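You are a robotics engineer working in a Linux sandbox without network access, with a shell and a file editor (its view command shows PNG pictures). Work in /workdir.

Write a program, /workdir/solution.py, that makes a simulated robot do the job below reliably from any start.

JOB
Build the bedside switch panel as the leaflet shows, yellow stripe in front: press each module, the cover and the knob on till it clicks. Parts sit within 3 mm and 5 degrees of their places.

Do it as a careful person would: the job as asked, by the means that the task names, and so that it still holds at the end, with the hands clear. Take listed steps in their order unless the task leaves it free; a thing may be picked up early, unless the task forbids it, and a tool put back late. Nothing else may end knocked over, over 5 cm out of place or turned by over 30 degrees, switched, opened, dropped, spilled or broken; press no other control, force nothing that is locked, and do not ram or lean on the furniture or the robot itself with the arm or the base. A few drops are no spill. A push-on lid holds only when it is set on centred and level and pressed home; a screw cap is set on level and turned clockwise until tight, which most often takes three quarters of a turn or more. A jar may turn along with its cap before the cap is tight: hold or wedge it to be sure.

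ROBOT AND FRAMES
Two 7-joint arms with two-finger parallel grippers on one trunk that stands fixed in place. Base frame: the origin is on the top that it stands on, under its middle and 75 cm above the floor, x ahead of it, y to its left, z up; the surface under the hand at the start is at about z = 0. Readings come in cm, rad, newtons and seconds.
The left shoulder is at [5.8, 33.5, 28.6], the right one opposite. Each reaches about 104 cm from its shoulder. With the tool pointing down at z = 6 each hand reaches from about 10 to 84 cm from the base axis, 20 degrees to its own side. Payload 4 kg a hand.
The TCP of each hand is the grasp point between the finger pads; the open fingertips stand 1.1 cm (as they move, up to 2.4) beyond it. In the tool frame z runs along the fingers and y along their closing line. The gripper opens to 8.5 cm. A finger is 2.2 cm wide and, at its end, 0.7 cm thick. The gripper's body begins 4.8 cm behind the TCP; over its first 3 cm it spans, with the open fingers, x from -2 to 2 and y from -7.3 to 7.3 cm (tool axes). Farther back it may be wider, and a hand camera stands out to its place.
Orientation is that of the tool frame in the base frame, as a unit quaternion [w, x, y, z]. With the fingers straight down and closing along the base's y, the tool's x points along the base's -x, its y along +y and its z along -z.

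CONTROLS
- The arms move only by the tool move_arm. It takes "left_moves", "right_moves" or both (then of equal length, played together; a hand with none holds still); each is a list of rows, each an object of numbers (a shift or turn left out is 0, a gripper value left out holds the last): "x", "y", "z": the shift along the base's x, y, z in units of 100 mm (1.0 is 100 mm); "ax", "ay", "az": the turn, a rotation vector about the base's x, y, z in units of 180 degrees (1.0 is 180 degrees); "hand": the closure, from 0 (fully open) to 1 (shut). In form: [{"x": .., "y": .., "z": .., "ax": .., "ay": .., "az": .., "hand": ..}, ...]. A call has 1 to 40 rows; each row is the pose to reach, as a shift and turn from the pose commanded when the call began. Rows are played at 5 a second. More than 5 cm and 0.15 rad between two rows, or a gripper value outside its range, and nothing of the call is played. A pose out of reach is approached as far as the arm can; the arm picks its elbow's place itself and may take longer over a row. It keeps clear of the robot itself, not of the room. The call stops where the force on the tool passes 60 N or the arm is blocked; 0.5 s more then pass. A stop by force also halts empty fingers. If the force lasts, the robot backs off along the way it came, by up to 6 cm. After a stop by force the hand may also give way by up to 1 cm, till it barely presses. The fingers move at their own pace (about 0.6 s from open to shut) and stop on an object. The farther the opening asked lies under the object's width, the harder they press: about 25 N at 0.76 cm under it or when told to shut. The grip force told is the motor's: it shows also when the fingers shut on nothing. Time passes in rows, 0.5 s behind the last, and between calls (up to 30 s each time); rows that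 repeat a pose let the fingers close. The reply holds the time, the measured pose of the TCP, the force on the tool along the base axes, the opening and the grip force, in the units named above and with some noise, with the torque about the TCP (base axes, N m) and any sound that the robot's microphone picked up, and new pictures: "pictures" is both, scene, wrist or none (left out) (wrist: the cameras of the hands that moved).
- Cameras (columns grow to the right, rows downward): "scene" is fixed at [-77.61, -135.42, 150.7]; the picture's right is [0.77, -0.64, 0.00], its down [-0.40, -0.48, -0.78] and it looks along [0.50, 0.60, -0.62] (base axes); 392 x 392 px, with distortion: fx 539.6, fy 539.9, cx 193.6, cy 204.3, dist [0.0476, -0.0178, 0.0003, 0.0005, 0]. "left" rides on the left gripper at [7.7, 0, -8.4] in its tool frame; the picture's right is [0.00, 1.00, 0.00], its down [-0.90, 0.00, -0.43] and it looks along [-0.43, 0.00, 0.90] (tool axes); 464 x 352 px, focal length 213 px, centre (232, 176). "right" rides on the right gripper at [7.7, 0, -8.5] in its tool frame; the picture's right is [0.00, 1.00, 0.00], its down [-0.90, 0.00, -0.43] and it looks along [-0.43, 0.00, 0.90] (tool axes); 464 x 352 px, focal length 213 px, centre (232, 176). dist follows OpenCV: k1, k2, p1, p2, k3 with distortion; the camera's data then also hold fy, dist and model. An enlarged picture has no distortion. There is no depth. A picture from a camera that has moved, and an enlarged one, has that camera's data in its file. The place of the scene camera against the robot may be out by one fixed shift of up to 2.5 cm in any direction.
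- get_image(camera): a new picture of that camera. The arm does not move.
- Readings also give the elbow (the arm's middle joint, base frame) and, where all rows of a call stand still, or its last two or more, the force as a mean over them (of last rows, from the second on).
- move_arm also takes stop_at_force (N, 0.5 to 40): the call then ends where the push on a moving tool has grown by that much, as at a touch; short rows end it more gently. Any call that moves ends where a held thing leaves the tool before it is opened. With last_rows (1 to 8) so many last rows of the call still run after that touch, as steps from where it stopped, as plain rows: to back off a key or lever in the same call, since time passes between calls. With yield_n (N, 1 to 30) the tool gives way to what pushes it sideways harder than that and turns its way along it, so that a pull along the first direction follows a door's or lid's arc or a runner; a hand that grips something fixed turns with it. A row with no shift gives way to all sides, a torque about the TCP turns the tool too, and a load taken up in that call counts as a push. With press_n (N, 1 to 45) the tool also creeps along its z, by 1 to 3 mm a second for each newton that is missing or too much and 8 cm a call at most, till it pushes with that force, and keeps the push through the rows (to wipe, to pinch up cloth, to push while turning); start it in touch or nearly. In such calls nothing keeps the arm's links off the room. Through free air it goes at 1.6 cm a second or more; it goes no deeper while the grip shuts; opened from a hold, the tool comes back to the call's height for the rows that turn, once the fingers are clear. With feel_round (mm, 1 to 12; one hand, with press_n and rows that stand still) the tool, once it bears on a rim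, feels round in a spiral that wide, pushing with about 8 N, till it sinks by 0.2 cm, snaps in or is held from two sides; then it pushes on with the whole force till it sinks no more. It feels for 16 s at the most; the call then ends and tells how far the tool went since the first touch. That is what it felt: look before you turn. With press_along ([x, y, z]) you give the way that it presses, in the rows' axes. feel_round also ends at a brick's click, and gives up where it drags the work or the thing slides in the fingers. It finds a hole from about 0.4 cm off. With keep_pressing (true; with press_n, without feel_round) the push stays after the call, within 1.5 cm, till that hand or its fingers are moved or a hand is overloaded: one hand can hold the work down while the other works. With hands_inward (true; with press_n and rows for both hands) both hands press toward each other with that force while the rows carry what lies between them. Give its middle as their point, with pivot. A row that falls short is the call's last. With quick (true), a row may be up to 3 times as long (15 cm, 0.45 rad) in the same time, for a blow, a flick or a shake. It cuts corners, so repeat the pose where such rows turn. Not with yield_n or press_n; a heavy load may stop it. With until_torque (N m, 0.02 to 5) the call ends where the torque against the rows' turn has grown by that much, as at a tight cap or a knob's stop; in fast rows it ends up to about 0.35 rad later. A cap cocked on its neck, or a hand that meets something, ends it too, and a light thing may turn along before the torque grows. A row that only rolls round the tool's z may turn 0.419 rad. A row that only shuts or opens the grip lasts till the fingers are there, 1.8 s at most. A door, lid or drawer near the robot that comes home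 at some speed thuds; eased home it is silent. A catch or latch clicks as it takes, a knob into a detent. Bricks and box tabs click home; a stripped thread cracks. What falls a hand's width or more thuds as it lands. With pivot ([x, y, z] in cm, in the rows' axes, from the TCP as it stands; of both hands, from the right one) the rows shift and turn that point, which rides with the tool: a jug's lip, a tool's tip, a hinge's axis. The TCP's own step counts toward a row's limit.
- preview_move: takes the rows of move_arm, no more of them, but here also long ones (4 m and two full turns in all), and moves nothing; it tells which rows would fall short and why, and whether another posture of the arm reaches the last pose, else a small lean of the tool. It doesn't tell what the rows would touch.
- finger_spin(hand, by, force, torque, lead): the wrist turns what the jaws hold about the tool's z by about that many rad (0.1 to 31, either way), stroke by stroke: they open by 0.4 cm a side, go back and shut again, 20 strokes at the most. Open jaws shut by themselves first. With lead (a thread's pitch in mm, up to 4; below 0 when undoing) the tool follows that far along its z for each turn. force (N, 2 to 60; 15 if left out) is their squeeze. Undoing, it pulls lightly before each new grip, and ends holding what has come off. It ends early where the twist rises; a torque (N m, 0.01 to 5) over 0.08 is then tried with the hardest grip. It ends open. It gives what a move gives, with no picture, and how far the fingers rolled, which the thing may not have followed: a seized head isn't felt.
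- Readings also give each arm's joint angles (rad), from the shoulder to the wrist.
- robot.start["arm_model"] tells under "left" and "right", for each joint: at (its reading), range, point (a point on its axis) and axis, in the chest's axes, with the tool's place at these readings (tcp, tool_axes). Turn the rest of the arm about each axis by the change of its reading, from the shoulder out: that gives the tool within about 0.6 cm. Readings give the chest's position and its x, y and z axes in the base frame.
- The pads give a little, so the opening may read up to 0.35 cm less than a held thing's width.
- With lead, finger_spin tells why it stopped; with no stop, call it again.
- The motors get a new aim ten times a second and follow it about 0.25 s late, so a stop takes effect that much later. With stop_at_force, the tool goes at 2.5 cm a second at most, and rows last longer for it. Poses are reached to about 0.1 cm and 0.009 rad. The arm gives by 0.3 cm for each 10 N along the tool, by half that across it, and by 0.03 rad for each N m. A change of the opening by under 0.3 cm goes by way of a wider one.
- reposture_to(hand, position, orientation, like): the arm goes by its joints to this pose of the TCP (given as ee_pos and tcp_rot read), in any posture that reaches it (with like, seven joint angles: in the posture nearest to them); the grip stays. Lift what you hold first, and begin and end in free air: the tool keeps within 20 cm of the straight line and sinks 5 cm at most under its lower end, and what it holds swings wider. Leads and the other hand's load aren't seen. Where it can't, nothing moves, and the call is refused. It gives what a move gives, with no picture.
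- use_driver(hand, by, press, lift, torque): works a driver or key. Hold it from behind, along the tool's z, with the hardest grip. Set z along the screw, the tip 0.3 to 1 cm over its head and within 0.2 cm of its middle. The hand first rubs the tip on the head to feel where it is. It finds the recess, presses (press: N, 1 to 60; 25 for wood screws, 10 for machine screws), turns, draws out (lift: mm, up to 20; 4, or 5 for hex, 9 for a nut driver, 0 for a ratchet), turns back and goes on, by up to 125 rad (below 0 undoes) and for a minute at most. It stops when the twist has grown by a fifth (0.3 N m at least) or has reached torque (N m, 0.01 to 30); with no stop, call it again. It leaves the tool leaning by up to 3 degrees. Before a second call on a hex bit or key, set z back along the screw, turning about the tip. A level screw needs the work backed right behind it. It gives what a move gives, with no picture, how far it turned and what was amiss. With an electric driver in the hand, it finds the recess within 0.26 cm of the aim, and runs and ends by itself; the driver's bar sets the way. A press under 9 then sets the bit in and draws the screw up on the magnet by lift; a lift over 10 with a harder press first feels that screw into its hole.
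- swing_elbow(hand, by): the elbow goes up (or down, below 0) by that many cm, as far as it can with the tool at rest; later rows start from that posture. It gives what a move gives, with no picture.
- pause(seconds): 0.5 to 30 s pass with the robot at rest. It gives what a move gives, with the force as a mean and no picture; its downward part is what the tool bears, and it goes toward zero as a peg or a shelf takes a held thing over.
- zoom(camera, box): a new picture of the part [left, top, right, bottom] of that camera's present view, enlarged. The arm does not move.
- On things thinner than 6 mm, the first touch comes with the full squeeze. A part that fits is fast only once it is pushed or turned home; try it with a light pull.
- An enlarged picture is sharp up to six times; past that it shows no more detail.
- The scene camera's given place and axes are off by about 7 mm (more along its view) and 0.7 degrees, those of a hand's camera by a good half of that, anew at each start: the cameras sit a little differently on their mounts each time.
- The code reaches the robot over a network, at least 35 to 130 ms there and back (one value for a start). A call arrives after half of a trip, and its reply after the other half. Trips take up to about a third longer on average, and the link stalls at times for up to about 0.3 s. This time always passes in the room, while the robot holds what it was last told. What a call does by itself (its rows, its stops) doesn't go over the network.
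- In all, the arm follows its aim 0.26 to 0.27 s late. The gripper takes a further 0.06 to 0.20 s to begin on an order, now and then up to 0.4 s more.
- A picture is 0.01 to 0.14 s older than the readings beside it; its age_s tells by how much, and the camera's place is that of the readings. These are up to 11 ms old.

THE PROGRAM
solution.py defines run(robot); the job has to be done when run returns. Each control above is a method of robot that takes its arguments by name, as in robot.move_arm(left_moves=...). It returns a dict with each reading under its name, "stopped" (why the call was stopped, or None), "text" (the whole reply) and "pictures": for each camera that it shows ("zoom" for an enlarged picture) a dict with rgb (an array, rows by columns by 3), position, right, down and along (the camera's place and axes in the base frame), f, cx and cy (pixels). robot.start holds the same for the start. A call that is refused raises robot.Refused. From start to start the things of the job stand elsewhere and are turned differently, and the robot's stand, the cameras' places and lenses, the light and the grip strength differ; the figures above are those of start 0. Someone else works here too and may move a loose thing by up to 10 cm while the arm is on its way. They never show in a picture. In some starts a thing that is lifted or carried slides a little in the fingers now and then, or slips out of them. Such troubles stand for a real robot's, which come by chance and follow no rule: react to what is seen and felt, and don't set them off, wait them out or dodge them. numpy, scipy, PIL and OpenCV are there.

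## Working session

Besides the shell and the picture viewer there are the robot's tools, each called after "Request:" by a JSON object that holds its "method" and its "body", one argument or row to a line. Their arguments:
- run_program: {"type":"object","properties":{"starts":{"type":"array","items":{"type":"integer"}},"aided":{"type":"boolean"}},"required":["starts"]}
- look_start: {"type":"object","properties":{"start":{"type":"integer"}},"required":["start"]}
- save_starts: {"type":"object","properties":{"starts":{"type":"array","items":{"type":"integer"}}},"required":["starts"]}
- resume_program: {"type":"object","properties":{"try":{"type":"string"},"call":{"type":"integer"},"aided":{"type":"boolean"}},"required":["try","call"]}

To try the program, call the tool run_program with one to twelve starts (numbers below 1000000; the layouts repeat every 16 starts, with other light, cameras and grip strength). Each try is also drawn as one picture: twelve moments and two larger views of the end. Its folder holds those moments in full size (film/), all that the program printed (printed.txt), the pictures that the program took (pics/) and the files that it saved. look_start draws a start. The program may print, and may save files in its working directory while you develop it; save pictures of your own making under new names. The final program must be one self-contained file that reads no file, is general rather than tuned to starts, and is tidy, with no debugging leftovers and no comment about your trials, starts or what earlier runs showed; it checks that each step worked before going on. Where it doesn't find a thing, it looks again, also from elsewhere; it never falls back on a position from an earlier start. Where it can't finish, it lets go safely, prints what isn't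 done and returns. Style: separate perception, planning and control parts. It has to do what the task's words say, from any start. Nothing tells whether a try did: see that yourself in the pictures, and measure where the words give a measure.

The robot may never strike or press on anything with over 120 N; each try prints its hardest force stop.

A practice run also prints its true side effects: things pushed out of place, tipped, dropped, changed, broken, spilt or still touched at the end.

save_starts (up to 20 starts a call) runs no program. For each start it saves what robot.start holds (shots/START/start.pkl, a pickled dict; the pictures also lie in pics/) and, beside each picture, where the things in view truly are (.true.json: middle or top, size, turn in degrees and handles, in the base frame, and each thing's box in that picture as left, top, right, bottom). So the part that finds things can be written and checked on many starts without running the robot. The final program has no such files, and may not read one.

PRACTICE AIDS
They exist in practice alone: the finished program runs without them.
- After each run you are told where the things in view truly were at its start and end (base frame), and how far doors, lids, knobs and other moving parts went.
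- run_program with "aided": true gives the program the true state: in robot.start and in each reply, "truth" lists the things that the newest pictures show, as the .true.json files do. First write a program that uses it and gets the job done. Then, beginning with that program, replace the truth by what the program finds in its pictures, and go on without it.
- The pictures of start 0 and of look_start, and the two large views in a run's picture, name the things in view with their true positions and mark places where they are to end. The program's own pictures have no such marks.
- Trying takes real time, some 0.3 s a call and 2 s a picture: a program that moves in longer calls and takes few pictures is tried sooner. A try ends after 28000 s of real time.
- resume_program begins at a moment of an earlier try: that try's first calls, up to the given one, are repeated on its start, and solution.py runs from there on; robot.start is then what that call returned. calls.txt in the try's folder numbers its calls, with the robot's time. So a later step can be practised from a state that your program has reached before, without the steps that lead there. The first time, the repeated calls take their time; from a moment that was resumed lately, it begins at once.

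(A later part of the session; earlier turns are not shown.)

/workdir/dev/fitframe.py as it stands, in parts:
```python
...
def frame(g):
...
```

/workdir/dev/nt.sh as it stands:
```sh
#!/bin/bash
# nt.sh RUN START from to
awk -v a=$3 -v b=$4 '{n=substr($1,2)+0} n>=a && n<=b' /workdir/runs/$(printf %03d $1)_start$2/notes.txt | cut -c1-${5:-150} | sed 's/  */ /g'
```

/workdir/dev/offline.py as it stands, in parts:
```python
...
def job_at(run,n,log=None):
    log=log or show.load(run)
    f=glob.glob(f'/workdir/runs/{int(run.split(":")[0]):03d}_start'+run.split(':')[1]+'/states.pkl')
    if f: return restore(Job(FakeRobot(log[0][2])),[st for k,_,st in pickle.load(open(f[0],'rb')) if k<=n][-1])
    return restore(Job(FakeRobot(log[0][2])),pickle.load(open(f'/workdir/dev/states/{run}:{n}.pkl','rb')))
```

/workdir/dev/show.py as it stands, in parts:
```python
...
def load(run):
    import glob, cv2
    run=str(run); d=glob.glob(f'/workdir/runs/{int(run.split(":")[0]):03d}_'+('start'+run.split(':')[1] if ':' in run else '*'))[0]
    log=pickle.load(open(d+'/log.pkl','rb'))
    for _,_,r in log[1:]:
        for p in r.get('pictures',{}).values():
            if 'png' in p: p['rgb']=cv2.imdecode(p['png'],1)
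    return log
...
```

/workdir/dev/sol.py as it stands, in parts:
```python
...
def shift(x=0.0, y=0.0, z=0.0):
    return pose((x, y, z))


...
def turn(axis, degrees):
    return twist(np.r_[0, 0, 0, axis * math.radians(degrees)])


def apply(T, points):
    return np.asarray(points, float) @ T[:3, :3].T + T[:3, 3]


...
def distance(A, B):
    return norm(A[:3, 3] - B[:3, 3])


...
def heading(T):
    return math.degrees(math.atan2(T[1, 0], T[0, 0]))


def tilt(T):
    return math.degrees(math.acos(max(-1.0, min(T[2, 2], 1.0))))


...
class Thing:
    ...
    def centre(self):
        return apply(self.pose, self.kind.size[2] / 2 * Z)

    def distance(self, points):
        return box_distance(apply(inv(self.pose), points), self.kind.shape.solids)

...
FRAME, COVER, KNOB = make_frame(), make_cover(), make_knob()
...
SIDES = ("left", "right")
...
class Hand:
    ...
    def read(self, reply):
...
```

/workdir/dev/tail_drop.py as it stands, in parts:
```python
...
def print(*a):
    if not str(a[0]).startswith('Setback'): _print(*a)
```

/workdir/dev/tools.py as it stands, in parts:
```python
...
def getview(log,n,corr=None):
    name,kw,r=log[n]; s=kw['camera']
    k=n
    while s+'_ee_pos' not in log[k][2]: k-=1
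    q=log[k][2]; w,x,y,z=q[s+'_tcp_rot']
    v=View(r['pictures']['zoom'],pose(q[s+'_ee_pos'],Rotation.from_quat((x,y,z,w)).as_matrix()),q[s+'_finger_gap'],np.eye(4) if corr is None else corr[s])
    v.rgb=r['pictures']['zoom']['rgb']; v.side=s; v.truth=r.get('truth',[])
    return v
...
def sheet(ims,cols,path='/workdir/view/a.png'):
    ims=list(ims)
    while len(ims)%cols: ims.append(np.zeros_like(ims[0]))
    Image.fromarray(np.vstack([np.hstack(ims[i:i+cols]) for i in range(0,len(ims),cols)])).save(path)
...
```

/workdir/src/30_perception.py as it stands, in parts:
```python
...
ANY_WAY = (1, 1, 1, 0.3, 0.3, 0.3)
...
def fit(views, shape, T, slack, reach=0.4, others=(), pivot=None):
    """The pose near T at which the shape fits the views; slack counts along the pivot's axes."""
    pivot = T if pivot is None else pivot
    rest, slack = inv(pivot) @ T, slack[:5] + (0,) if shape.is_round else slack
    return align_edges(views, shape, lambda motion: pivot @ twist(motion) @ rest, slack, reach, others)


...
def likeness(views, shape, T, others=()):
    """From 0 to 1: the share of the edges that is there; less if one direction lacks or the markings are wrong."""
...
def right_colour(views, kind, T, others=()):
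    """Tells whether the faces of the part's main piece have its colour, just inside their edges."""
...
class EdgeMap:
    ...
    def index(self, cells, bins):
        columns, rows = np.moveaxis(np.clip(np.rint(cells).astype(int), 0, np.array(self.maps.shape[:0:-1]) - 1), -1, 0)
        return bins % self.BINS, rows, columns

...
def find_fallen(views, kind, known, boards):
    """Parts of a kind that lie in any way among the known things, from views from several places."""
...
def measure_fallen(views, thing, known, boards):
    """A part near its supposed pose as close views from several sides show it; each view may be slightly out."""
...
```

Request:
{"method": "run_program", "body": {
  "starts": [2004,2000,2001,2007,2013,2009],
  "aided": true
}}

```text
start 2004: the program ran to its end; ended at 1511 s after 632 calls; force stops 0; side effects: none; picture: runs/020_start2004/film.png
truly, at the start (base frame, cm): switch frame middle [20.7, -5.8, 1.8], turned -91.0 degrees; fan module middle [17.0, 17.0, 3.0], turned -90.0 degrees; light module middle [25.1, 15.7, 2.6], turned 12.0 degrees; light module middle [17.0, 27.0, 2.6], turned -90.0 degrees; privacy module middle [26.0, 27.0, 2.6], turned -90.0 degrees; charger module middle [24.5, 22.0, 2.5], turned 137.0 degrees; three pin module middle [17.5, -26.8, 2.5], turned -88.0 degrees; fan knob middle [17.9, -36.8, 1.6], turned -88.0 degrees; cover plate middle [26.7, -31.5, 2.1], turned -88.0 degrees; kettle switch middle [42.8, 13.4, 19.7], turned to 0.0 degrees (shut 0.0, open 14.0); kettle lid middle [43.4, 23.6, 19.2], turned to -0.0 degrees (shut 0.0, open 80.0); switch panel leaflet middle [44.1, -32.0, 13.3], turned -89.0 degrees; kettle middle [43.2, 20.8, 10.8], turned -93.0 degrees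; kettle cord middle [54.2, 10.6, 0.4]; kettle base middle [43.4, 23.5, 1.2], turned -93.0 degrees; cover board middle [22.2, -31.7, 0.8], turned -88.0 degrees
truly, at the end (base frame, cm): switch frame middle [23.6, -6.7, 1.8], turned -92.0 degrees; fan module middle [23.9, 0.1, 3.5], turned -92.0 degrees; light module middle [23.7, -5.5, 3.1], turned -92.0 degrees; light module middle [23.8, -3.3, 3.1], turned -92.0 degrees; privacy module middle [23.6, -7.8, 3.1], turned -92.0 degrees; charger module middle [23.5, -10.0, 3.0], turned -92.0 degrees; three pin module middle [23.4, -13.4, 3.0], turned -92.0 degrees; fan knob middle [23.9, 0.1, 5.4], turned -108.0 degrees; cover plate middle [23.6, -6.7, 4.0], turned -92.0 degrees; hair dryer middle [41.0, 67.4, 41.8], turned -89.0 degrees; kettle lid middle [43.4, 23.6, 19.2], turned to -0.0 degrees (shut 0.0, open 80.0); spray trigger middle [46.9, 54.8, 16.7], turned to -0.0 degrees (shut 0.0, open 20.0); coiled cord middle [37.3, 69.1, 26.4]; kettle switch middle [42.8, 13.4, 19.7], turned to 0.0 degrees (shut 0.0, open 14.0); lid middle [48.5, -67.0, 21.0], turned -80.0 degrees; switch panel leaflet middle [44.1, -32.0, 13.3], turned -89.0 degrees
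truly, parts that move: kettle switch turns from 0 (shut) to 14 (open) degrees: 0 at the start, 0 to 0 on the way, 0 at the end; kettle lid turns from 0 (shut) to 80 (open) degrees: -0 at the start, -0 to -0 on the way, -0 at the end; spray trigger turns from 0 (shut) to 20 (open) degrees: -0 at the start, -0 to -0 on the way, -0 at the end; middle desk drawer slides from 0 (shut) to 350 (open) mm: 0 at the start, 0 to 0 on the way, 0 at the end; left desk drawer slides from 0 (shut) to 350 (open) mm: 0 at the start, 0 to 0 on the way, 0 at the end
failed: []
calls 633 pictures 217 cpu 291

start 2000: the program ran to its end; ended at 2833 s after 1051 calls; force stops 0; side effects: none; picture: runs/020_start2000/film.png
truly, at the start (base frame, cm): switch frame middle [24.6, -0.2, 1.8], turned -91.0 degrees; light module middle [31.0, 19.0, 2.6], turned -90.0 degrees; light module middle [22.0, 32.0, 2.6], turned -90.0 degrees; privacy module middle [29.3, 31.0, 2.6], turned -52.0 degrees; charger module middle [29.5, 24.6, 2.5], turned 158.0 degrees; three pin module middle [22.0, -22.0, 2.5], turned -90.0 degrees; fan knob middle [22.0, -32.0, 1.6], turned -90.0 degrees; cover plate middle [31.0, -27.0, 2.1], turned -90.0 degrees; kettle switch middle [47.8, 18.4, 19.7], turned to 0.0 degrees (shut 0.0, open 14.0); kettle lid middle [48.4, 28.6, 19.2], turned to -0.0 degrees (shut 0.0, open 80.0); switch panel leaflet middle [51.2, -27.7, 13.3], turned -90.0 degrees; kettle middle [48.2, 25.8, 10.8], turned -93.0 degrees; cover board middle [26.5, -27.0, 0.8], turned -90.0 degrees; kettle base middle [48.4, 28.5, 1.2], turned -93.0 degrees; lid middle [53.5, -62.0, 21.0], turned -80.0 degrees; kettle cord middle [59.2, 15.6, 0.4]
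truly, at the end (base frame, cm): switch frame middle [24.1, 3.4, 1.8], turned -90.0 degrees; fan module middle [24.0, 10.2, 3.5], turned -90.0 degrees; light module middle [24.0, 6.8, 3.1], turned -90.0 degrees; light module middle [24.1, 4.6, 3.1], turned -89.0 degrees; privacy module middle [8.0, -3.3, 1.1], turned 52.0 degrees; charger module middle [24.1, 0.1, 3.0], turned 90.0 degrees; three pin module middle [24.1, -3.3, 3.0], turned -90.0 degrees; fan knob middle [24.0, 10.2, 5.4], turned -125.0 degrees; cover plate middle [24.1, 3.4, 4.0], turned -90.0 degrees; kettle lid middle [48.4, 28.6, 19.2], turned to -0.0 degrees (shut 0.0, open 80.0); kettle switch middle [47.8, 18.4, 19.7], turned to 0.0 degrees (shut 0.0, open 14.0); lid middle [53.5, -62.0, 21.0], turned -80.0 degrees; switch panel leaflet middle [51.2, -27.7, 13.3], turned -90.0 degrees; kettle middle [48.2, 25.8, 10.8], turned -93.0 degrees; glass middle [40.5, 44.4, 5.0], turned -70.0 degrees; lid middle [53.0, -73.0, 21.0], turned -110.0 degrees
truly, parts that move: kettle switch turns from 0 (shut) to 14 (open) degrees: 0 at the start, 0 to 0 on the way, 0 at the end; kettle lid turns from 0 (shut) to 80 (open) degrees: -0 at the start, -0 to -0 on the way, -0 at the end; middle desk drawer slides from 0 (shut) to 350 (open) mm: 0 at the start, 0 to 0 on the way, 0 at the end
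failed: ['privacy module']
calls 1052 pictures 406 cpu 887

start 2001: the program ran to its end; ended at 1636 s after 693 calls; force stops 0; side effects: none; picture: runs/020_start2001/film.png
truly, at the start (base frame, cm): switch frame middle [19.2, 8.8, 1.8], turned -85.0 degrees; fan module middle [18.1, 32.9, 3.0], turned -166.0 degrees; light module middle [26.0, 29.0, 2.6], turned -90.0 degrees; light module middle [17.0, 42.0, 2.6], turned -90.0 degrees; privacy module middle [26.0, 42.0, 2.6], turned -90.0 degrees; charger module middle [26.0, 35.5, 2.5], turned -90.0 degrees; three pin module middle [17.0, -12.0, 2.5], turned -90.0 degrees; fan knob middle [17.0, -22.0, 1.6], turned -90.0 degrees; cover plate middle [26.0, -17.0, 2.1], turned -90.0 degrees; kettle lid middle [43.4, 38.6, 19.2], turned to -0.0 degrees (shut 0.0, open 80.0); spray trigger middle [41.9, 70.3, 16.7], turned to -0.0 degrees (shut 0.0, open 20.0); switch panel leaflet middle [44.3, -17.4, 13.3], turned -92.0 degrees; kettle switch middle [42.8, 28.4, 19.7], turned to 0.0 degrees (shut 0.0, open 14.0); glass middle [35.5, 54.4, 5.0], turned -70.0 degrees; kettle middle [43.2, 35.8, 10.8], turned -93.0 degrees; spray bottle middle [39.7, 69.6, 10.3], turned -164.0 degrees
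truly, at the end (base frame, cm): switch frame middle [19.2, 8.9, 1.8], turned -85.0 degrees; fan module middle [18.6, 15.6, 3.5], turned -85.0 degrees; light module middle [19.1, 10.0, 3.1], turned -84.0 degrees; light module middle [18.9, 12.2, 3.1], turned -85.0 degrees; privacy module middle [19.3, 7.7, 3.1], turned -85.0 degrees; charger module middle [19.6, 5.5, 3.0], turned -85.0 degrees; three pin module middle [19.8, 2.1, 3.0], turned -84.0 degrees; fan knob middle [18.7, 13.5, 5.6], turned -127.0 degrees; cover plate middle [19.3, 8.2, 4.6], turned -85.0 degrees; kettle lid middle [43.4, 38.6, 19.2], turned to -0.0 degrees (shut 0.0, open 80.0); lid middle [48.5, -52.0, 21.0], turned -80.0 degrees; kettle switch middle [42.8, 28.4, 19.7], turned to 0.0 degrees (shut 0.0, open 14.0); lid middle [48.0, -63.0, 21.0], turned -110.0 degrees; kettle middle [43.2, 35.8, 10.8], turned -93.0 degrees; still water bottle middle [48.5, -52.0, 10.7], turned -80.0 degrees; spray trigger middle [41.9, 70.3, 16.7], turned to -0.0 degrees (shut 0.0, open 20.0)
truly, parts that move: kettle lid turns from 0 (shut) to 80 (open) degrees: -0 at the start, -0 to -0 on the way, -0 at the end; spray trigger turns from 0 (shut) to 20 (open) degrees: -0 at the start, -0 to -0 on the way, -0 at the end; kettle switch turns from 0 (shut) to 14 (open) degrees: 0 at the start, 0 to 0 on the way, 0 at the end; middle desk drawer slides from 0 (shut) to 350 (open) mm: 0 at the start, 0 to 0 on the way, 0 at the end; left desk drawer slides from 0 (shut) to 350 (open) mm: 0 at the start, 0 to 0 on the way, 0 at the end
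failed: ['cover', 'knob']
calls 691 pictures 232 cpu 296

start 2007: the program ran to its end; ended at 1156 s after 535 calls; force stops 0; side effects: none; picture: runs/020_start2007/film.png
truly, at the start (base frame, cm): switch frame middle [24.5, -10.7, 1.8], turned -91.0 degrees; fan module middle [23.1, 14.0, 3.0], turned -80.0 degrees; light module middle [31.0, 9.0, 2.6], turned -90.0 degrees; light module middle [21.2, 21.4, 2.6], turned -178.0 degrees; privacy module middle [30.0, 22.5, 2.6], turned -49.0 degrees; charger module middle [29.7, 14.9, 2.5], turned -62.0 degrees; three pin module middle [22.0, -32.0, 2.5], turned -90.0 degrees; fan knob middle [22.0, -42.0, 1.6], turned -90.0 degrees; cover plate middle [31.0, -37.0, 2.1], turned -90.0 degrees; kettle switch middle [47.8, 8.4, 19.7], turned to 0.0 degrees (shut 0.0, open 14.0); kettle lid middle [48.4, 18.6, 19.2], turned to -0.0 degrees (shut 0.0, open 80.0); switch panel leaflet middle [47.7, -36.7, 13.3], turned -88.0 degrees; kettle middle [48.2, 15.8, 10.8], turned -93.0 degrees; kettle cord middle [59.2, 5.6, 0.4]; kettle base middle [48.4, 18.5, 1.2], turned -93.0 degrees; lid middle [53.5, -72.0, 21.0], turned -80.0 degrees
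truly, at the end (base frame, cm): switch frame middle [24.5, -10.7, 1.8], turned -91.0 degrees; fan module middle [24.7, -4.0, 3.5], turned -91.0 degrees; light module middle [24.6, -9.6, 3.1], turned -92.0 degrees; light module middle [24.6, -7.3, 3.1], turned -91.0 degrees; privacy module middle [24.5, -11.8, 3.1], turned -91.0 degrees; charger module middle [24.5, -14.1, 3.0], turned -92.0 degrees; three pin module middle [16.4, -16.9, 1.7], turned -86.0 degrees; fan knob middle [24.7, -4.0, 5.4], turned 115.0 degrees; cover plate middle [24.5, -10.7, 4.0], turned -91.0 degrees; kettle lid middle [48.4, 18.6, 19.2], turned to -0.0 degrees (shut 0.0, open 80.0); switch panel leaflet middle [47.7, -36.7, 13.3], turned -88.0 degrees; kettle switch middle [47.8, 8.4, 19.7], turned to 0.0 degrees (shut 0.0, open 14.0); glass middle [40.5, 34.4, 5.0], turned -70.0 degrees; lid middle [53.5, -72.0, 21.0], turned -80.0 degrees; kettle middle [48.2, 15.8, 10.8], turned -93.0 degrees; mug middle [26.0, -54.5, 4.3], turned -125.0 degrees
truly, parts that move: kettle switch turns from 0 (shut) to 14 (open) degrees: 0 at the start, 0 to 0 on the way, 0 at the end; kettle lid turns from 0 (shut) to 80 (open) degrees: -0 at the start, -0 to -0 on the way, -0 at the end; middle desk drawer slides from 0 (shut) to 350 (open) mm: 0 at the start, 0 to 0 on the way, 0 at the end
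failed: ['three pin module']
calls 531 pictures 183 cpu 178

start 2013: the program ran to its end; ended at 5597 s after 1843 calls; force stops 0; side effects: none; picture: runs/020_start2013/film.png
truly, at the start (base frame, cm): switch frame middle [20.1, -1.5, 1.8], turned -88.0 degrees; fan module middle [17.0, 22.0, 3.0], turned -90.0 degrees; light module middle [26.0, 19.0, 2.6], turned -90.0 degrees; light module middle [17.0, 32.0, 2.6], turned -90.0 degrees; privacy module middle [26.0, 32.0, 2.6], turned -90.0 degrees; charger module middle [26.0, 25.5, 2.5], turned -90.0 degrees; fan knob middle [17.0, -32.0, 1.6], turned -90.0 degrees; cover plate middle [26.0, -27.0, 2.1], turned -90.0 degrees; kettle switch middle [42.8, 18.4, 19.7], turned to 0.0 degrees (shut 0.0, open 14.0); kettle lid middle [43.4, 28.6, 19.2], turned to -0.0 degrees (shut 0.0, open 80.0); kettle middle [43.2, 25.8, 10.8], turned -93.0 degrees; switch panel leaflet middle [45.4, -27.7, 13.3], turned -90.0 degrees; kettle cord middle [54.2, 15.6, 0.4]; kettle base middle [43.3, 28.5, 1.2], turned -93.0 degrees; module board middle [21.5, 25.5, 0.4], turned -90.0 degrees; kettle plug middle [62.9, 41.0, 7.0], turned -90.0 degrees
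truly, at the end (base frame, cm): switch frame middle [20.1, -1.5, 1.8], turned -88.0 degrees; fan module middle [19.8, 5.3, 3.5], turned -88.0 degrees; light module middle [20.0, -0.3, 3.1], turned -88.0 degrees; light module middle [19.9, 1.9, 3.2], turned -88.0 degrees; privacy module middle [20.1, -2.6, 3.2], turned -88.0 degrees; charger module middle [20.2, -4.8, 3.0], turned -87.0 degrees; three pin module middle [20.3, -8.2, 3.0], turned -88.0 degrees; fan knob middle [19.0, 1.9, 5.6], turned -84.0 degrees; cover plate middle [19.8, -1.4, 4.6], turned -88.0 degrees; kettle lid middle [43.4, 28.6, 19.2], turned to -0.0 degrees (shut 0.0, open 80.0); kettle switch middle [42.8, 18.4, 19.7], turned to 0.0 degrees (shut 0.0, open 14.0); lid middle [48.5, -62.0, 21.0], turned -80.0 degrees; spray trigger middle [42.8, 58.2, 16.7], turned to -0.0 degrees (shut 0.0, open 20.0); switch panel leaflet middle [45.4, -27.7, 13.3], turned -90.0 degrees; coiled cord middle [37.3, 74.1, 26.4]; kettle middle [43.2, 25.8, 10.8], turned -93.0 degrees
truly, parts that move: kettle switch turns from 0 (shut) to 14 (open) degrees: 0 at the start, 0 to 0 on the way, 0 at the end; kettle lid turns from 0 (shut) to 80 (open) degrees: -0 at the start, -0 to -0 on the way, -0 at the end; spray trigger turns from 0 (shut) to 20 (open) degrees: -0 at the start, -0 to -0 on the way, -0 at the end; middle desk drawer slides from 0 (shut) to 350 (open) mm: 0 at the start, 0 to 0 on the way, 0 at the end; left desk drawer slides from 0 (shut) to 350 (open) mm: 0 at the start, 0 to 0 on the way, 0 at the end; kettle socket switch turns from 0 (shut) to 14 (open) degrees: 14 at the start, 14 to 14 on the way, 14 at the end
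failed: ['cover', 'knob']
calls 1844 pictures 745 cpu 2167

start 2009: the program ran to its end; ended at 1608 s after 744 calls; force stops 0; side effects: none; picture: runs/020_start2009/film.png
truly, at the start (base frame, cm): switch frame middle [27.0, 4.0, 1.8], turned 10.0 degrees; fan module middle [23.3, 25.9, 3.0], turned -176.0 degrees; light module middle [31.0, 24.0, 2.6], turned -90.0 degrees; light module middle [22.0, 37.0, 2.6], turned -90.0 degrees; privacy module middle [31.0, 37.0, 2.6], turned -90.0 degrees; charger module middle [31.0, 30.5, 2.5], turned -90.0 degrees; three pin module middle [22.0, -17.0, 2.5], turned -90.0 degrees; fan knob middle [22.0, -27.0, 1.6], turned -90.0 degrees; cover plate middle [31.0, -22.0, 2.1], turned -90.0 degrees; kettle lid middle [48.4, 33.6, 19.2], turned to -0.0 degrees (shut 0.0, open 80.0); kettle switch middle [47.8, 23.4, 19.7], turned to 0.0 degrees (shut 0.0, open 14.0); kettle middle [48.2, 30.8, 10.8], turned -93.0 degrees; kettle base middle [48.4, 33.5, 1.2], turned -93.0 degrees; switch panel leaflet middle [51.2, -22.5, 13.3], turned -90.0 degrees; glass middle [40.5, 49.4, 5.0], turned -70.0 degrees; kettle cord middle [59.2, 20.6, 0.4]
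truly, at the end (base frame, cm): switch frame middle [27.2, 4.6, 1.8], turned -90.0 degrees; fan module middle [27.2, 11.3, 3.5], turned -90.0 degrees; light module middle [27.2, 7.9, 3.1], turned -90.0 degrees; light module middle [27.2, 5.7, 3.1], turned -90.0 degrees; privacy module middle [27.2, 3.4, 3.2], turned -90.0 degrees; charger module middle [27.2, 1.2, 3.0], turned -90.0 degrees; three pin module middle [27.2, -2.2, 3.0], turned -90.0 degrees; fan knob middle [27.2, 11.3, 5.4], turned -127.0 degrees; cover plate middle [27.2, 4.6, 4.0], turned -90.0 degrees; kettle lid middle [48.4, 33.6, 19.2], turned to -0.0 degrees (shut 0.0, open 80.0); kettle switch middle [47.8, 23.4, 19.7], turned to 0.0 degrees (shut 0.0, open 14.0); lid middle [53.5, -57.0, 21.0], turned -80.0 degrees; spray trigger middle [51.6, 63.2, 16.7], turned to -0.0 degrees (shut 0.0, open 20.0); lid middle [53.0, -68.0, 21.0], turned -110.0 degrees; kettle middle [48.2, 30.8, 10.8], turned -93.0 degrees; switch panel leaflet middle [51.2, -22.5, 13.3], turned -90.0 degrees
truly, parts that move: kettle lid turns from 0 (shut) to 80 (open) degrees: -0 at the start, -0 to -0 on the way, -0 at the end; kettle switch turns from 0 (shut) to 14 (open) degrees: 0 at the start, 0 to 0 on the way, 0 at the end; spray trigger turns from 0 (shut) to 20 (open) degrees: -0 at the start, -0 to -0 on the way, -0 at the end; middle desk drawer slides from 0 (shut) to 350 (open) mm: 0 at the start, 0 to 0 on the way, 0 at the end
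failed: []
calls 745 pictures 284 cpu 291
```

```bash
cd /workdir/dev; cat > drops.py <<'E'
import sys,glob,re,pickle
for d in sorted(glob.glob(f'/workdir/runs/{int(sys.argv[1]):03d}_*')):
    L=open(d+'/notes.txt').read().split('\n'); log=pickle.load(open(d+'/log.pkl','rb')); print('==',d.split('start')[1])
    idx=[i for i,l in enumerate(L) if ' DROP ' in l]; N=lambda l:int(l[1:l.index(']')])
    for i in idx:
        name=L[i].split('DROP ')[1].split(' at ')[0]; n=N(L[i])
        j=next((j for j in range(i+1,len(L)) if 'snap' in L[j] or 'FAILED' in L[j] or ' DROP ' in L[j]),len(L)-2)
        at=eval(L[i].split(' at ')[1]); key={'cover':'cover plate','knob':'fan knob'}.get(name,name)
        tr=[t for _,_,r in log[n+2:N(L[j])+1] for t in r.get('truth',[]) if t['name']==key and (name!='light module' or not (t['centre'][2]==3.1 or t['centre'][2]==3.2) )]
        if name=='light module' and tr: tr=[min(tr[:12],key=lambda t:(t['centre'][0]-at[0])**2+(t['centre'][1]-at[1])**2)]
        seg=L[i:j+1]; sb=[l.split('SETBACK ')[1].replace('the ','').replace(name,'').strip()[:14] for l in seg if 'SETBACK' in l][1:]
        print(f" [{n}] {name[:5]} ->",tr and (tr[0]['centre'],tr[0]['tilt']),'FAILED' if 'FAILED' in L[j] else 'ok',N(L[j])-n,'calls picks',sum(' pick ' in l for l in seg),'insp',[re.findall(r's(\d\.\d\d)',l) for l in seg if 'inspect' in l][:4],sb[:5])
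E
python3 drops.py 20 | tr -d "'" | cut -c1-200
```

```text
== 2000
 [44] fan m -> ([24.1, 9.8, 5.7], 0) ok 51 calls picks 1 insp [[0.94, 0.96]] []
 [103] light -> ([30.9, 19.0, 2.6], 0) ok 30 calls picks 1 insp [] []
 [165] priva -> ([8.0, -3.3, 1.1], 85) FAILED 369 calls picks 0 insp [[0.64, 0.76], [0.83, 0.96], [0.73, 0.96], [0.84, 0.97]] [no way was fou, no way was fou, no way was fou, no way was fou, no way wa
 [541] charg -> ([26.5, 13.7, 1.0], 85) ok 181 calls picks 3 insp [[0.75, 0.66], [0.55], [0.52], [0.69]] [no way was fou, fingers met so]
 [731] three -> ([24.5, -7.0, 4.2], 31) ok 46 calls picks 1 insp [[0.94, 0.98]] []
 [784] cover -> ([30.6, -26.9, 2.1], 0) ok 55 calls picks 2 insp [] [frame is no lo]
 [849] knob -> ([23.7, -31.8, 2.1], 85) ok 121 calls picks 2 insp [[0.48], [0.47], [0.48], [0.95, 0.97]] []
 [970] knob -> ([23.5, 8.8, 5.9], 89) ok 76 calls picks 3 insp [[0.89, 0.97]] [fingers met so, does not go in]
== 2001
 [41] fan m -> ([18.7, 31.5, 3.0], 80) ok 103 calls picks 4 insp [[0.86, 0.93]] [slipped out of, slipped out of, does not go in]
 [151] light -> ([23.0, 24.3, 1.5], 70) ok 51 calls picks 1 insp [[0.83, 0.92]] []
 [251] priva -> ([19.2, 7.6, 5.2], 21) ok 55 calls picks 1 insp [[0.89, 0.95]] [does not go in]
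 [316] charg -> ([25.4, 30.9, 2.5], 0) ok 41 calls picks 1 insp [] []
 [366] three -> ([20.3, -12.0, 2.9], 80) ok 90 calls picks 3 insp [[0.94, 0.97]] [right arm was , right arm was ]
 [464] cover -> ([19.3, 8.1, 4.6], 3) FAILED 114 calls picks 0 insp [] [has not clicke, has not clicke, has not clicke, has not clicke, has not clicke]
 [586] knob -> ([18.4, 6.2, 5.5], 4) ok 34 calls picks 1 insp [[0.89, 0.88]] []
 [620] knob -> ([18.7, 13.5, 5.6], 7) FAILED 68 calls picks 0 insp [] [frame is no lo, frame is no lo, frame is no lo, frame is no lo, frame is no lo]
== 2004
 [46] fan m -> ([18.4, 11.0, 3.0], 0) ok 32 calls picks 1 insp [] []
 [86] light -> ([14.4, 2.4, 1.7], 176) ok 49 calls picks 1 insp [[0.89, 0.97]] []
 [253] priva -> ([24.9, 18.0, 2.6], 0) ok 34 calls picks 1 insp [] []
 [294] charg -> ([26.1, 22.5, 2.9], 80) ok 136 calls picks 3 insp [[0.47], [0.51], [0.53], [0.81, 0.94]] []
 [440] three -> ([17.6, -26.6, 2.5], 0) ok 32 calls picks 1 insp [] []
 [480] cover -> ([26.8, -31.6, 2.1], 0) ok 28 calls picks 1 insp [] []
 [519] knob -> ([18.6, -34.8, 1.6], 0) ok 24 calls picks 1 insp [] []
 [543] knob -> ([20.6, -25.8, 2.1], 85) ok 83 calls picks 2 insp [[0.45], [0.90, 0.95]] [does not go in]
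== 2007
 [45] fan m -> ([24.6, -4.0, 8.2], 1) ok 24 calls picks 0 insp [] []
 [77] light -> ([28.2, 5.0, 1.6], 62) ok 48 calls picks 1 insp [[0.63, 0.97]] []
 [184] priva -> ([24.6, -7.7, 6.6], 4) ok 47 calls picks 1 insp [[0.63, 0.78]] []
 [239] charg -> ([25.1, -5.2, 6.4], 7) ok 46 calls picks 1 insp [[0.55, 0.97]] []
 [293] three -> ([24.1, -17.6, 5.0], 36) FAILED 80 calls picks 0 insp [] [left arm was s, left arm was s, left arm was s, left arm was s, left arm was s]
 [391] cover -> ([32.0, -28.7, 6.8], 0) ok 69 calls picks 2 insp [] [right arm was , right arm was , right arm was , right arm was , right arm was ]
 [472] knob -> ([25.7, -9.3, 5.7], 4) ok 53 calls picks 3 insp [[0.69, 0.91]] [lies otherwise, lies otherwise]
== 2009
 [57] fan m -> ([24.3, 23.3, 3.0], 0) ok 44 calls picks 1 insp [] [does not go in]
 [109] light -> ([28.3, 12.6, 6.4], 0) ok 46 calls picks 1 insp [[0.75, 0.90]] []
 [187] priva -> ([13.6, 11.4, 1.1], 85) ok 119 calls picks 2 insp [[0.68, 0.74], [0.55], [0.78, 0.98]] [no way was fou, does not go in]
 [314] charg -> ([27.2, 8.0, 6.4], 4) ok 56 calls picks 1 insp [[0.64, 0.96]] [does not go in]
 [377] three -> ([24.7, -11.4, 2.5], 0) ok 30 calls picks 1 insp [] []
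 [414] cover -> ([29.6, -0.8, 5.4], 3) ok 55 calls picks 1 insp [[0.43], [0.66, 0.79]] []
 [481] knob -> ([28.7, 12.8, 6.0], 78) ok 212 calls picks 5 insp [[0.65], [0.61], [0.57], [0.46]] [is no longer w]
 [693] knob -> ([28.4, 5.7, 5.7], 4) ok 46 calls picks 2 insp [[0.61, 0.92]] [lies otherwise]
== 2013
 [45] fan m -> ([19.8, 4.9, 4.6], 30) ok 48 calls picks 1 insp [[0.86, 0.97]] []
 [102] light -> ([24.3, 13.6, 1.1], 85) ok 47 calls picks 1 insp [[0.85, 0.96]] []
 [324] priva -> ([19.5, -9.9, 5.2], 176) ok 350 calls picks 5 insp [[0.69, 0.92], [0.76, 0.93], [0.81, 0.90], [0.87, 0.97]] [is nowhere to ]
 [684] charg -> ([21.7, 4.1, 6.3], 0) ok 61 calls picks 1 insp [[0.44], [0.91, 0.93]] []
 [752] three -> ([18.3, -17.7, 2.5], 0) ok 31 calls picks 1 insp [] []
 [790] cover -> ([19.8, -1.4, 4.6], 13) FAILED 960 calls picks 0 insp [[0.43], [0.52], [0.45]] [is nowhere to , is nowhere to , is nowhere to , is nowhere to , is nowhere to ]
 [1757] knob -> ([18.0, -17.1, 1.6], 0) ok 20 calls picks 1 insp [] []
 [1777] knob -> ([19.0, 1.9, 5.6], 2) FAILED 64 calls picks 0 insp [] [frame is no lo, frame is no lo, frame is no lo, frame is no lo, frame is no lo]
```

```bash
cd /workdir/dev; export OMP_NUM_THREADS=1; ./nt.sh 20 2007 293 345 160 | head -24; python3 show.py 20:2007 304 322 | cut -c1-210 | grep -v zoom | head -14; echo; ./nt.sh 20 2001 366 430 160 | head -24
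```

```text
[293] DROP three pin module at [24.3, -17.1, 9.8]
[295] SETBACK the three pin module slipped out of the fingers
[302] frame frame@[24.5, -10.63, 0.0],-92,0,s0.82
[302] placed three@[0.04, -0.08, -0.39],1,1,s0.23
[302] look_at_place -> 
[302] search three
[305] [22.95, -21.84, 27.9] F=[0.5, -0.2, 0.5] gap=8.55 REACH
[306] SETBACK the left arm was stopped on its way
[313] frame frame@[24.51, -10.62, 0.0],-92,0,s0.83
[313] placed three@[0.01, -0.07, -0.48],1,1,s0.24
[313] look_at_place -> 
[313] search three
[316] [23.07, -21.85, 27.98] F=[-0.5, -0.3, -0.1] gap=8.55 REACH
[317] SETBACK the left arm was stopped on its way
[324] frame frame@[24.51, -10.62, 0.0],-92,0,s0.83
[324] placed three@[0.06, -0.09, 0.52],1,1,s0.22
[324] look_at_place -> 
[324] search three
[327] [23.16, -21.97, 27.96] F=[0.3, -0.2, 0.5] gap=8.55 REACH
[328] SETBACK the left arm was stopped on its way
[335] frame frame@[24.52, -10.62, 0.0],-92,0,s0.84
[335] placed three@[0.06, 0.12, 2.62],0,0,s0.24
[335] look_at_place -> 
[335] search three
305 move_ l 24  691.9 [22.95, -21.84, 27.9] F [0.5, -0.2, 0.5] gap 8.55 0.1  
306 move_ l 1  692.7 [22.95, -21.84, 27.9] F [0.6, 0.0, 0.1] gap 8.55 0.1  
307 move_ l 19  697.2 [24.45, -14.42, 15.07] F [-0.2, -0.4, -0.4] gap 8.55 0.1  
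310 move_ l 24  703.1 [22.83, -19.72, 14.95] F [-0.7, -0.1, 0.3] gap 8.55 0.0  
311 move_ l 5  704.7 [22.87, -20.03, 14.98] F [0.4, 0.4, -0.5] gap 8.55 0.0  
314 move_ l 16  709.9 [23.07, -21.85, 27.99] F [0.1, 0.0, 0.3] gap 8.55 0.1  
316 move_ l 24  713.9 [23.07, -21.85, 27.98] F [-0.5, -0.3, -0.1] gap 8.55 0.1  
317 move_ l 1  714.8 [23.07, -21.85, 27.98] F [-0.9, -0.5, 0.0] gap 8.55 0.2  
318 move_ l 19  719.3 [24.27, -14.4, 15.0] F [-0.9, 0.4, 0.5] gap 8.55 0.1  
321 move_ l 24  725.1 [23.13, -19.84, 15.03] F [-0.4, -0.7, -0.6] gap 8.55 0.1  
322 move_ l 5  726.8 [23.12, -20.09, 15.0] F [0.0, -0.6, 0.1] gap 8.55 0.0  

[366] DROP three pin module at [17.0, -12.3, 9.9]
[368] SETBACK the three pin module slipped out of the fingers
[375] frame frame@[19.34, 8.78, 0.0],-85,0,s0.89
[375] placed three@[-0.04, 0.11, 2.15],0,1,s0.34
[375] look_at_place -> 
[375] search three
[391] inspect three@[18.69, -12.02, 2.58],-90,80,s0.94 -> three@[18.75, -12.01, 2.7],-90,80,s0.97
[391] search -> three@[18.75, -12.01, 2.7],-90,80,s0.97
[391] via three@[25.33, 33.0, 0.8],-45,0,s1.00 c=12.0
[391] pick right three@[18.75, -12.01, 2.7],-90,80,s0.97 g(w=4.44,c=1.5,lean=58)
[395] re three@[18.66, -12.04, 2.68],-90,80,s0.97
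[398] re three@[18.64, -11.99, 2.77],-91,82,s0.97
[399] set_down 
[402] look_at_load -> three@[25.33, 32.9, 3.13],-45,1,s0.93 
[404] [24.93, 32.6, 4.41] F=[0.0, 1.2, -0.2] gap=4.44 : the force on the tool changed by as much as 
[406] search three
[410] search -> three@[25.5, 33.0, 0.8],-45,0,s0.85
[410] pick right three@[25.5, 33.0, 0.8],-45,0,s0.85 g(w=4.48,c=0.0,lean=0)
[412] [28.43, 18.41, 18.1] F=[-0.3, -0.1, 0.5] gap=5.51 REACH
[413] [28.27, 18.55, 17.98] F=[-0.9, 0.2, -1.3] gap=5.51 REACH
[414] SETBACK the right arm was stopped on its way
[414] search three
[418] search -> three@[25.48, 32.99, 0.8],-45,0,s0.85
[418] pick right three@[25.48, 32.99, 0.8],-45,0,s0.85 g(w=4.48,c=0.0,lean=0)
```

```bash
cd /workdir/dev; export OMP_NUM_THREADS=1; cat qs.py | head -20; python3 qs.py 20:2007 left 296 306 | cut -c1-200; python3 qs.py 20:2001 right 392 414 | cut -c1-200;python3 - <<'E'
import show
log=show.load('20:2007'); t=log[305][2]['text']; i=t.find('out of reach'); print(t[max(0,i-200):i+400]); print(log[0][2]['arm_model']['left']['range'])
log=show.load('20:2001'); t=log[412][2]['text']; i=t.find('out of reach'); print(t[max(0,i-200):i+400])
E
```

```text
from tools import *
log=show.load(sys.argv[1]); s=sys.argv[2]; a,b=int(sys.argv[3]),int(sys.argv[4]); arm=Arm(log[0][2],s)
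for n,(name,kw,r) in list(enumerate(log))[a:b+1]:
    if name!='zoom' and (s+'_moves' in kw or kw.get('hand')==s or n==0):
        w,x,y,z=r[s+'_tcp_rot']; T=pose(r[s+'_ee_pos'],Rotation.from_quat((x,y,z,w)).as_matrix())
        print(n,name[:5],T[:3,3].round(),f'h{heading(T):.0f}','q',np.array(r[s+'_joint angles']),'el',np.array(r[s+'_elbow']).round(),'model',arm.posture(T)[:2],arm.elbow(T).round(),'REACH'*('out of reach' in r['text']))
296 move_ [ 24. -14.  15.] h-90 q [ 0.93  0.67 -0.46  1.52  0.33  1.03  0.1 ] el [22. 13. 62.] model [-1.21  0.62] [15. 10. 63.] 
299 move_ [ 23. -20.  15.] h59 q [ 1.37  0.72  0.22  1.34 -0.17  1.1  -2.15] el [12.  6. 60.] model [-1.25  0.71] [15.  7. 60.] 
300 move_ [ 23. -20.  15.] h65 q [ 1.39  0.72  0.25  1.33 -0.19  1.11 -2.25] el [12.  5. 60.] model [-1.26  0.72] [15.  7. 60.] 
303 move_ [ 23. -22.  28.] h-0 q [ 1.32  0.67  0.1   0.99 -0.06  1.48 -1.23] el [13.  8. 61.] model [-1.27  0.67] [14.  8. 62.] 
305 move_ [ 23. -22.  28.] h-0 q [ 1.32  0.67  0.1   0.99 -0.06  1.48 -1.23] el [13.  8. 61.] model [-1.27  0.67] [14.  8. 62.] REACH
306 move_ [ 23. -22.  28.] h-0 q [ 1.32  0.67  0.1   0.99 -0.06  1.48 -1.23] el [13.  8. 61.] model [-1.27  0.67] [14.  8. 62.] 
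394 move_ [ 24. -12.  11.] h-0 q [ 0.87  0.5   0.36  2.1  -0.44  0.97 -0.2 ] el [ 20. -18.  66.] model [0.61 0.49] [ 22. -22.  66.] 
396 move_ [ 23. -12.   6.] h1 q [ 0.87  0.59  0.33  2.17 -0.54  0.83 -0.11] el [ 22. -15.  64.] model [0.63 0.58] [ 25. -19.  64.] 
397 move_ [ 22. -12.   4.] h-0 q [ 0.86  0.65  0.29  2.2  -0.59  0.74 -0.07] el [ 23. -14.  62.] model [0.65 0.64] [ 26. -18.  62.] 
399 move_ [ 22. -12.   4.] h-0 q [ 0.86  0.65  0.29  2.2  -0.59  0.74 -0.07] el [ 23. -14.  62.] model [0.65 0.64] [ 26. -18.  62.] 
400 move_ [25. 33.  7.] h45 q [ 1.77  1.    0.33  1.77 -1.01 -0.56  0.2 ] el [-0.  2. 51.] model [1.56 0.98] [ 6.  2. 52.] 
403 move_ [25. 32.  6.] h45 q [ 1.77  1.01  0.32  1.78 -1.   -0.56  0.19] el [-1.  2. 51.] model [1.57 0.99] [ 6.  2. 52.] 
404 move_ [25. 33.  4.] h45 q [ 1.76  1.04  0.3   1.76 -0.97 -0.59  0.16] el [-0.  3. 49.] model [1.56 1.03] [ 6.  3. 50.] 
405 move_ [25. 32.  4.] h45 q [ 1.76  1.05  0.3   1.77 -0.97 -0.6   0.14] el [-0.  3. 49.] model [1.57 1.03] [ 6.  3. 50.] 
406 move_ [21. 28.  8.] h45 q [ 1.77  0.91  0.16  1.93 -1.06 -0.74  0.23] el [-0. -0. 54.] model [1.66 0.91] [ 3.  0. 54.] 
407 move_ [ 37. -26.  38.] h-8 q [ 0.91  0.09  0.38  1.6  -2.82 -1.63  2.46] el [  9. -30.  70.] model [0.57 0.09] [  9. -31.  70.] 
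408 move_ [ 41. -40.  44.] h0 q [-1.1   0.58 -1.76  1.28 -2.53 -1.92  2.68] el [ 15. -54.  64.] model [-0.2   0.12] [ 11. -34.  70.] 
412 move_ [28. 18. 18.] h108 q [ 0.7   1.46 -2.04  1.24 -1.53 -2.05  3.06] el [39. -7. 34.] model [1.16 0.69] [17. -8. 61.] REACH
413 move_ [28. 19. 18.] h108 q [ 0.7   1.46 -2.04  1.24 -1.53 -2.05  3.06] el [39. -7. 34.] model [1.16 0.7 ] [17. -8. 61.] REACH
414 swing [28. 19. 18.] h107 q [ 0.7   1.44 -2.01  1.24 -1.55 -2.02  3.06] el [39. -7. 35.] model [1.16 0.7 ] [17. -8. 61.] REACH
.5]
left_wrist_torque: [0.03, -0.03, -0.02]
left_finger_gap: 8.55
left_grip_force: 0.1
left_joint angles: [1.316, 0.665, 0.099, 0.995, -0.059, 1.482, -1.23]
left_elbow: [13.19, 7.85, 61.48]
left hand out of reach, approached as far as the arm can: row 3 (row 3: the arm would meet the other arm; short by 3.4 cm and 0.0 rad)
right_ee_pos: [40.92, -40.04, 43.85]
right_tcp_rot: [0.003, 1.0, -0.002, 0.001]
right_wrist_force: [-1.0, 0.1, 0.7]
right_wrist_torque: [-0.01, 0.0, -0.02]
right_finger_gap: 8.48
right_grip_force: 0.1
right_joint angles: [0.913, 0.38, 1.689, 1.354, 2.756, -1.812, -2.457]
rig
[[-3.05433, 3.05433], [-2.19911, 2.19911], [-3.05433, 3.05433], [0.03491, 2.53073], [-3.05433, 3.05433], [-2.04204, 2.04204], [-3.05433, 3.05433]]
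ight_wrist_torque: [0.01, 0.0, 0.01]
right_finger_gap: 5.51
right_grip_force: 0.0
right_joint angles: [0.702, 1.456, -2.04, 1.243, -1.527, -2.049, 3.058]
right_elbow: [38.88, -7.36, 34.13]
right hand out of reach, approached as far as the arm can: row 22 (row 22: joint 6, 7 at its end (1 is at the shoulder); short by 3.1 cm and 0.087 rad)
right joints allow a turn about the tool's z of: [6.109, 0.0]
chest position: [0.01, 0.0, 28.58]
chest axes: [[1.0, 0.0, 0.0], [0.0, 1.0, 0.0], [0.0, 0.0, 1.0]]
```

```bash
cd /workdir/dev; export OMP_NUM_THREADS=1; ./nt.sh 20 2001 464 492 140; ./nt.sh 20 2013 790 830 140; python3 - <<'E'
from offline import *
ims=[]
for run,a,b in (('20:2001',466,475),('20:2013',792,812)):
    log=show.load(run); zs=[n for n in range(a,b+1) if log[n][0]=='zoom']; print(zs)
    for n in (zs[1],zs[3],zs[-1]) :
        v=getview(log,n); ims.append(np.clip(v.rgb*1.2,0,255).astype(np.uint8))
sheet(ims,3)
E
```

```text
[464] DROP cover at [19.1, 10.3, 8.3]
[466] SETBACK the cover slipped out of the fingers
[475] frame frame@[19.29, 8.78, 0.0],-84,0,s0.81
[475] placed cover@[-0.12, 0.02, 0.11],-0,0,s0.62
[475] look_at_place -> cover@[19.29, 8.9, 3.61],-85,0,s0.62
[475] press cover
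[478] [19.28, 8.56, 7.24] F=[-0.2, -0.7, 2.5] gap=4.97 : the force on the tool changed by as much as 
[479] [19.33, 8.52, 7.24] F=[-0.5, -1.8, 4.3] gap=4.93 : the force on the tool changed by as much as 
[480] press -> 
[480] SETBACK the cover has not clicked home
[489] frame frame@[19.29, 8.79, 0.0],-84,0,s0.83
[489] placed cover@[-0.12, 0.02, 0.09],-0,0,s0.64
[489] look_at_place -> cover@[19.3, 8.91, 3.59],-85,0,s0.64
[489] press cover
[492] [19.35, 8.7, 7.27] F=[-0.1, -2.2, 4.1] gap=4.97 : the force on the tool changed by as much as 
[790] DROP cover at [20.2, -2.8, 8.3]
[792] SETBACK the cover slipped out of the fingers
[799] frame frame@[20.14, -1.39, 0.0],-88,0,s0.73
[799] placed cover@[0.05, -0.07, 0.78],-0,1,s0.44
[799] look_at_place -> 
[799] search cover
[469, 470, 474, 475]
[794, 795, 798, 799, 801, 803, 805, 807, 809, 811]
```

View /workdir/view/a.png

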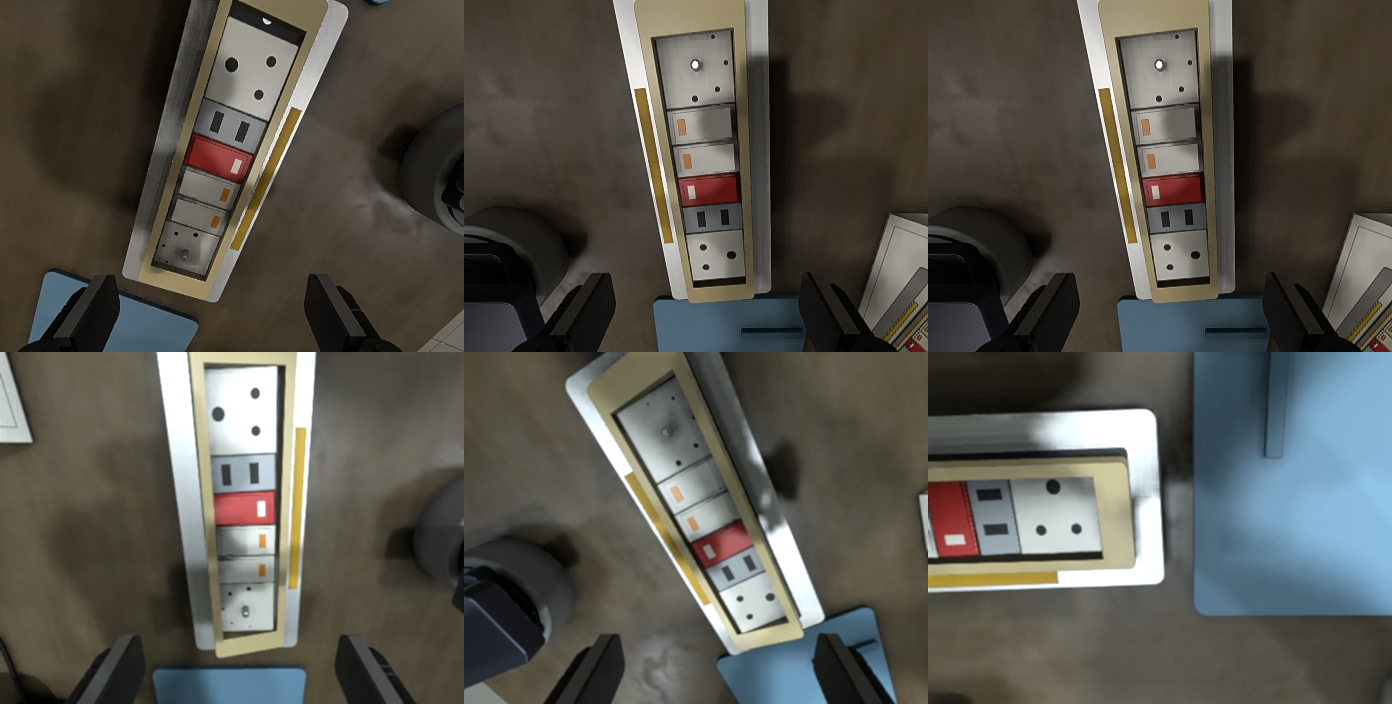

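```bash
cd /workdir/dev; export OMP_NUM_THREADS=1; cat > t_cov.py <<'E'
from offline import *
def D(L): return [(t.centre.round(1).tolist(),round(heading(t.pose)),round(tilt(t.pose)),round(float(t.score),2)) for t in L[:3] if t]
run='20:2013'; log=show.load(run); job=job_at(run,799,log); corr={s:job.hands[s].correction for s in SIDES}
zs=[n for n in range(800,850) if log[n][0]=='zoom']; print([(n,getview(log,n).tool[:2,3].round().tolist()) for n in zs[:14]])
T0=shift(19.8,-1.4,4.6)@turn(Z,-88)@turn(X,13)@shift(z=-.5)
for ns in (zs[2:5],zs[5:8],zs[8:11]):
    V=[getview(log,n,corr) for n in ns]; t=time.time()
    F=find_fallen(V,COVER,[job.frame],job.boards); print(ns,D(F),round(time.time()-t))
    for sg in (1,):
        T=fit(V,COVER.shape,T0,ANY_WAY,.3,[job.frame],T0@shift(z=.5))
        print('  true',D([Thing(COVER,T,likeness(V,COVER.shape,T,[job.frame]))]),job.frame.distance(apply(T,COVER.shape.points)).min(),right_colour(V,COVER,T,[job.frame]),D([measure_fallen(V,Thing(COVER,T),[job.frame],job.boards)]))
E
python3 t_cov.py
```

```text
[(801, [22.0, -11.0]), (803, [21.0, -26.0]), (805, [22.0, -11.0]), (807, [26.0, 0.0]), (809, [27.0, -22.0]), (811, [18.0, -15.0]), (813, [23.0, -4.0]), (818, [23.0, -26.0]), (820, [31.0, -15.0]), (822, [36.0, -4.0]), (824, [36.0, -26.0]), (827, [17.0, -0.0]), (829, [23.0, 11.0]), (831, [23.0, -11.0])]
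[805, 807, 809] [] 7
  true [([19.8, -1.3, 4.6], -88, 13, 0.98)] -0.004144481162346558 True [([19.8, -1.3, 4.6], -88, 13, 0.98)]
[811, 813, 818] [] 9
  true [([19.8, -1.3, 4.6], -89, 13, 0.98)] -0.031376461896424956 True [([19.8, -1.3, 4.6], -89, 13, 0.98)]
[820, 822, 824] [] 10
  true [([19.7, -1.3, 4.6], -88, 11, 0.96)] -0.05006747312727189 True [([19.7, -1.3, 4.6], -88, 11, 0.95)]
```

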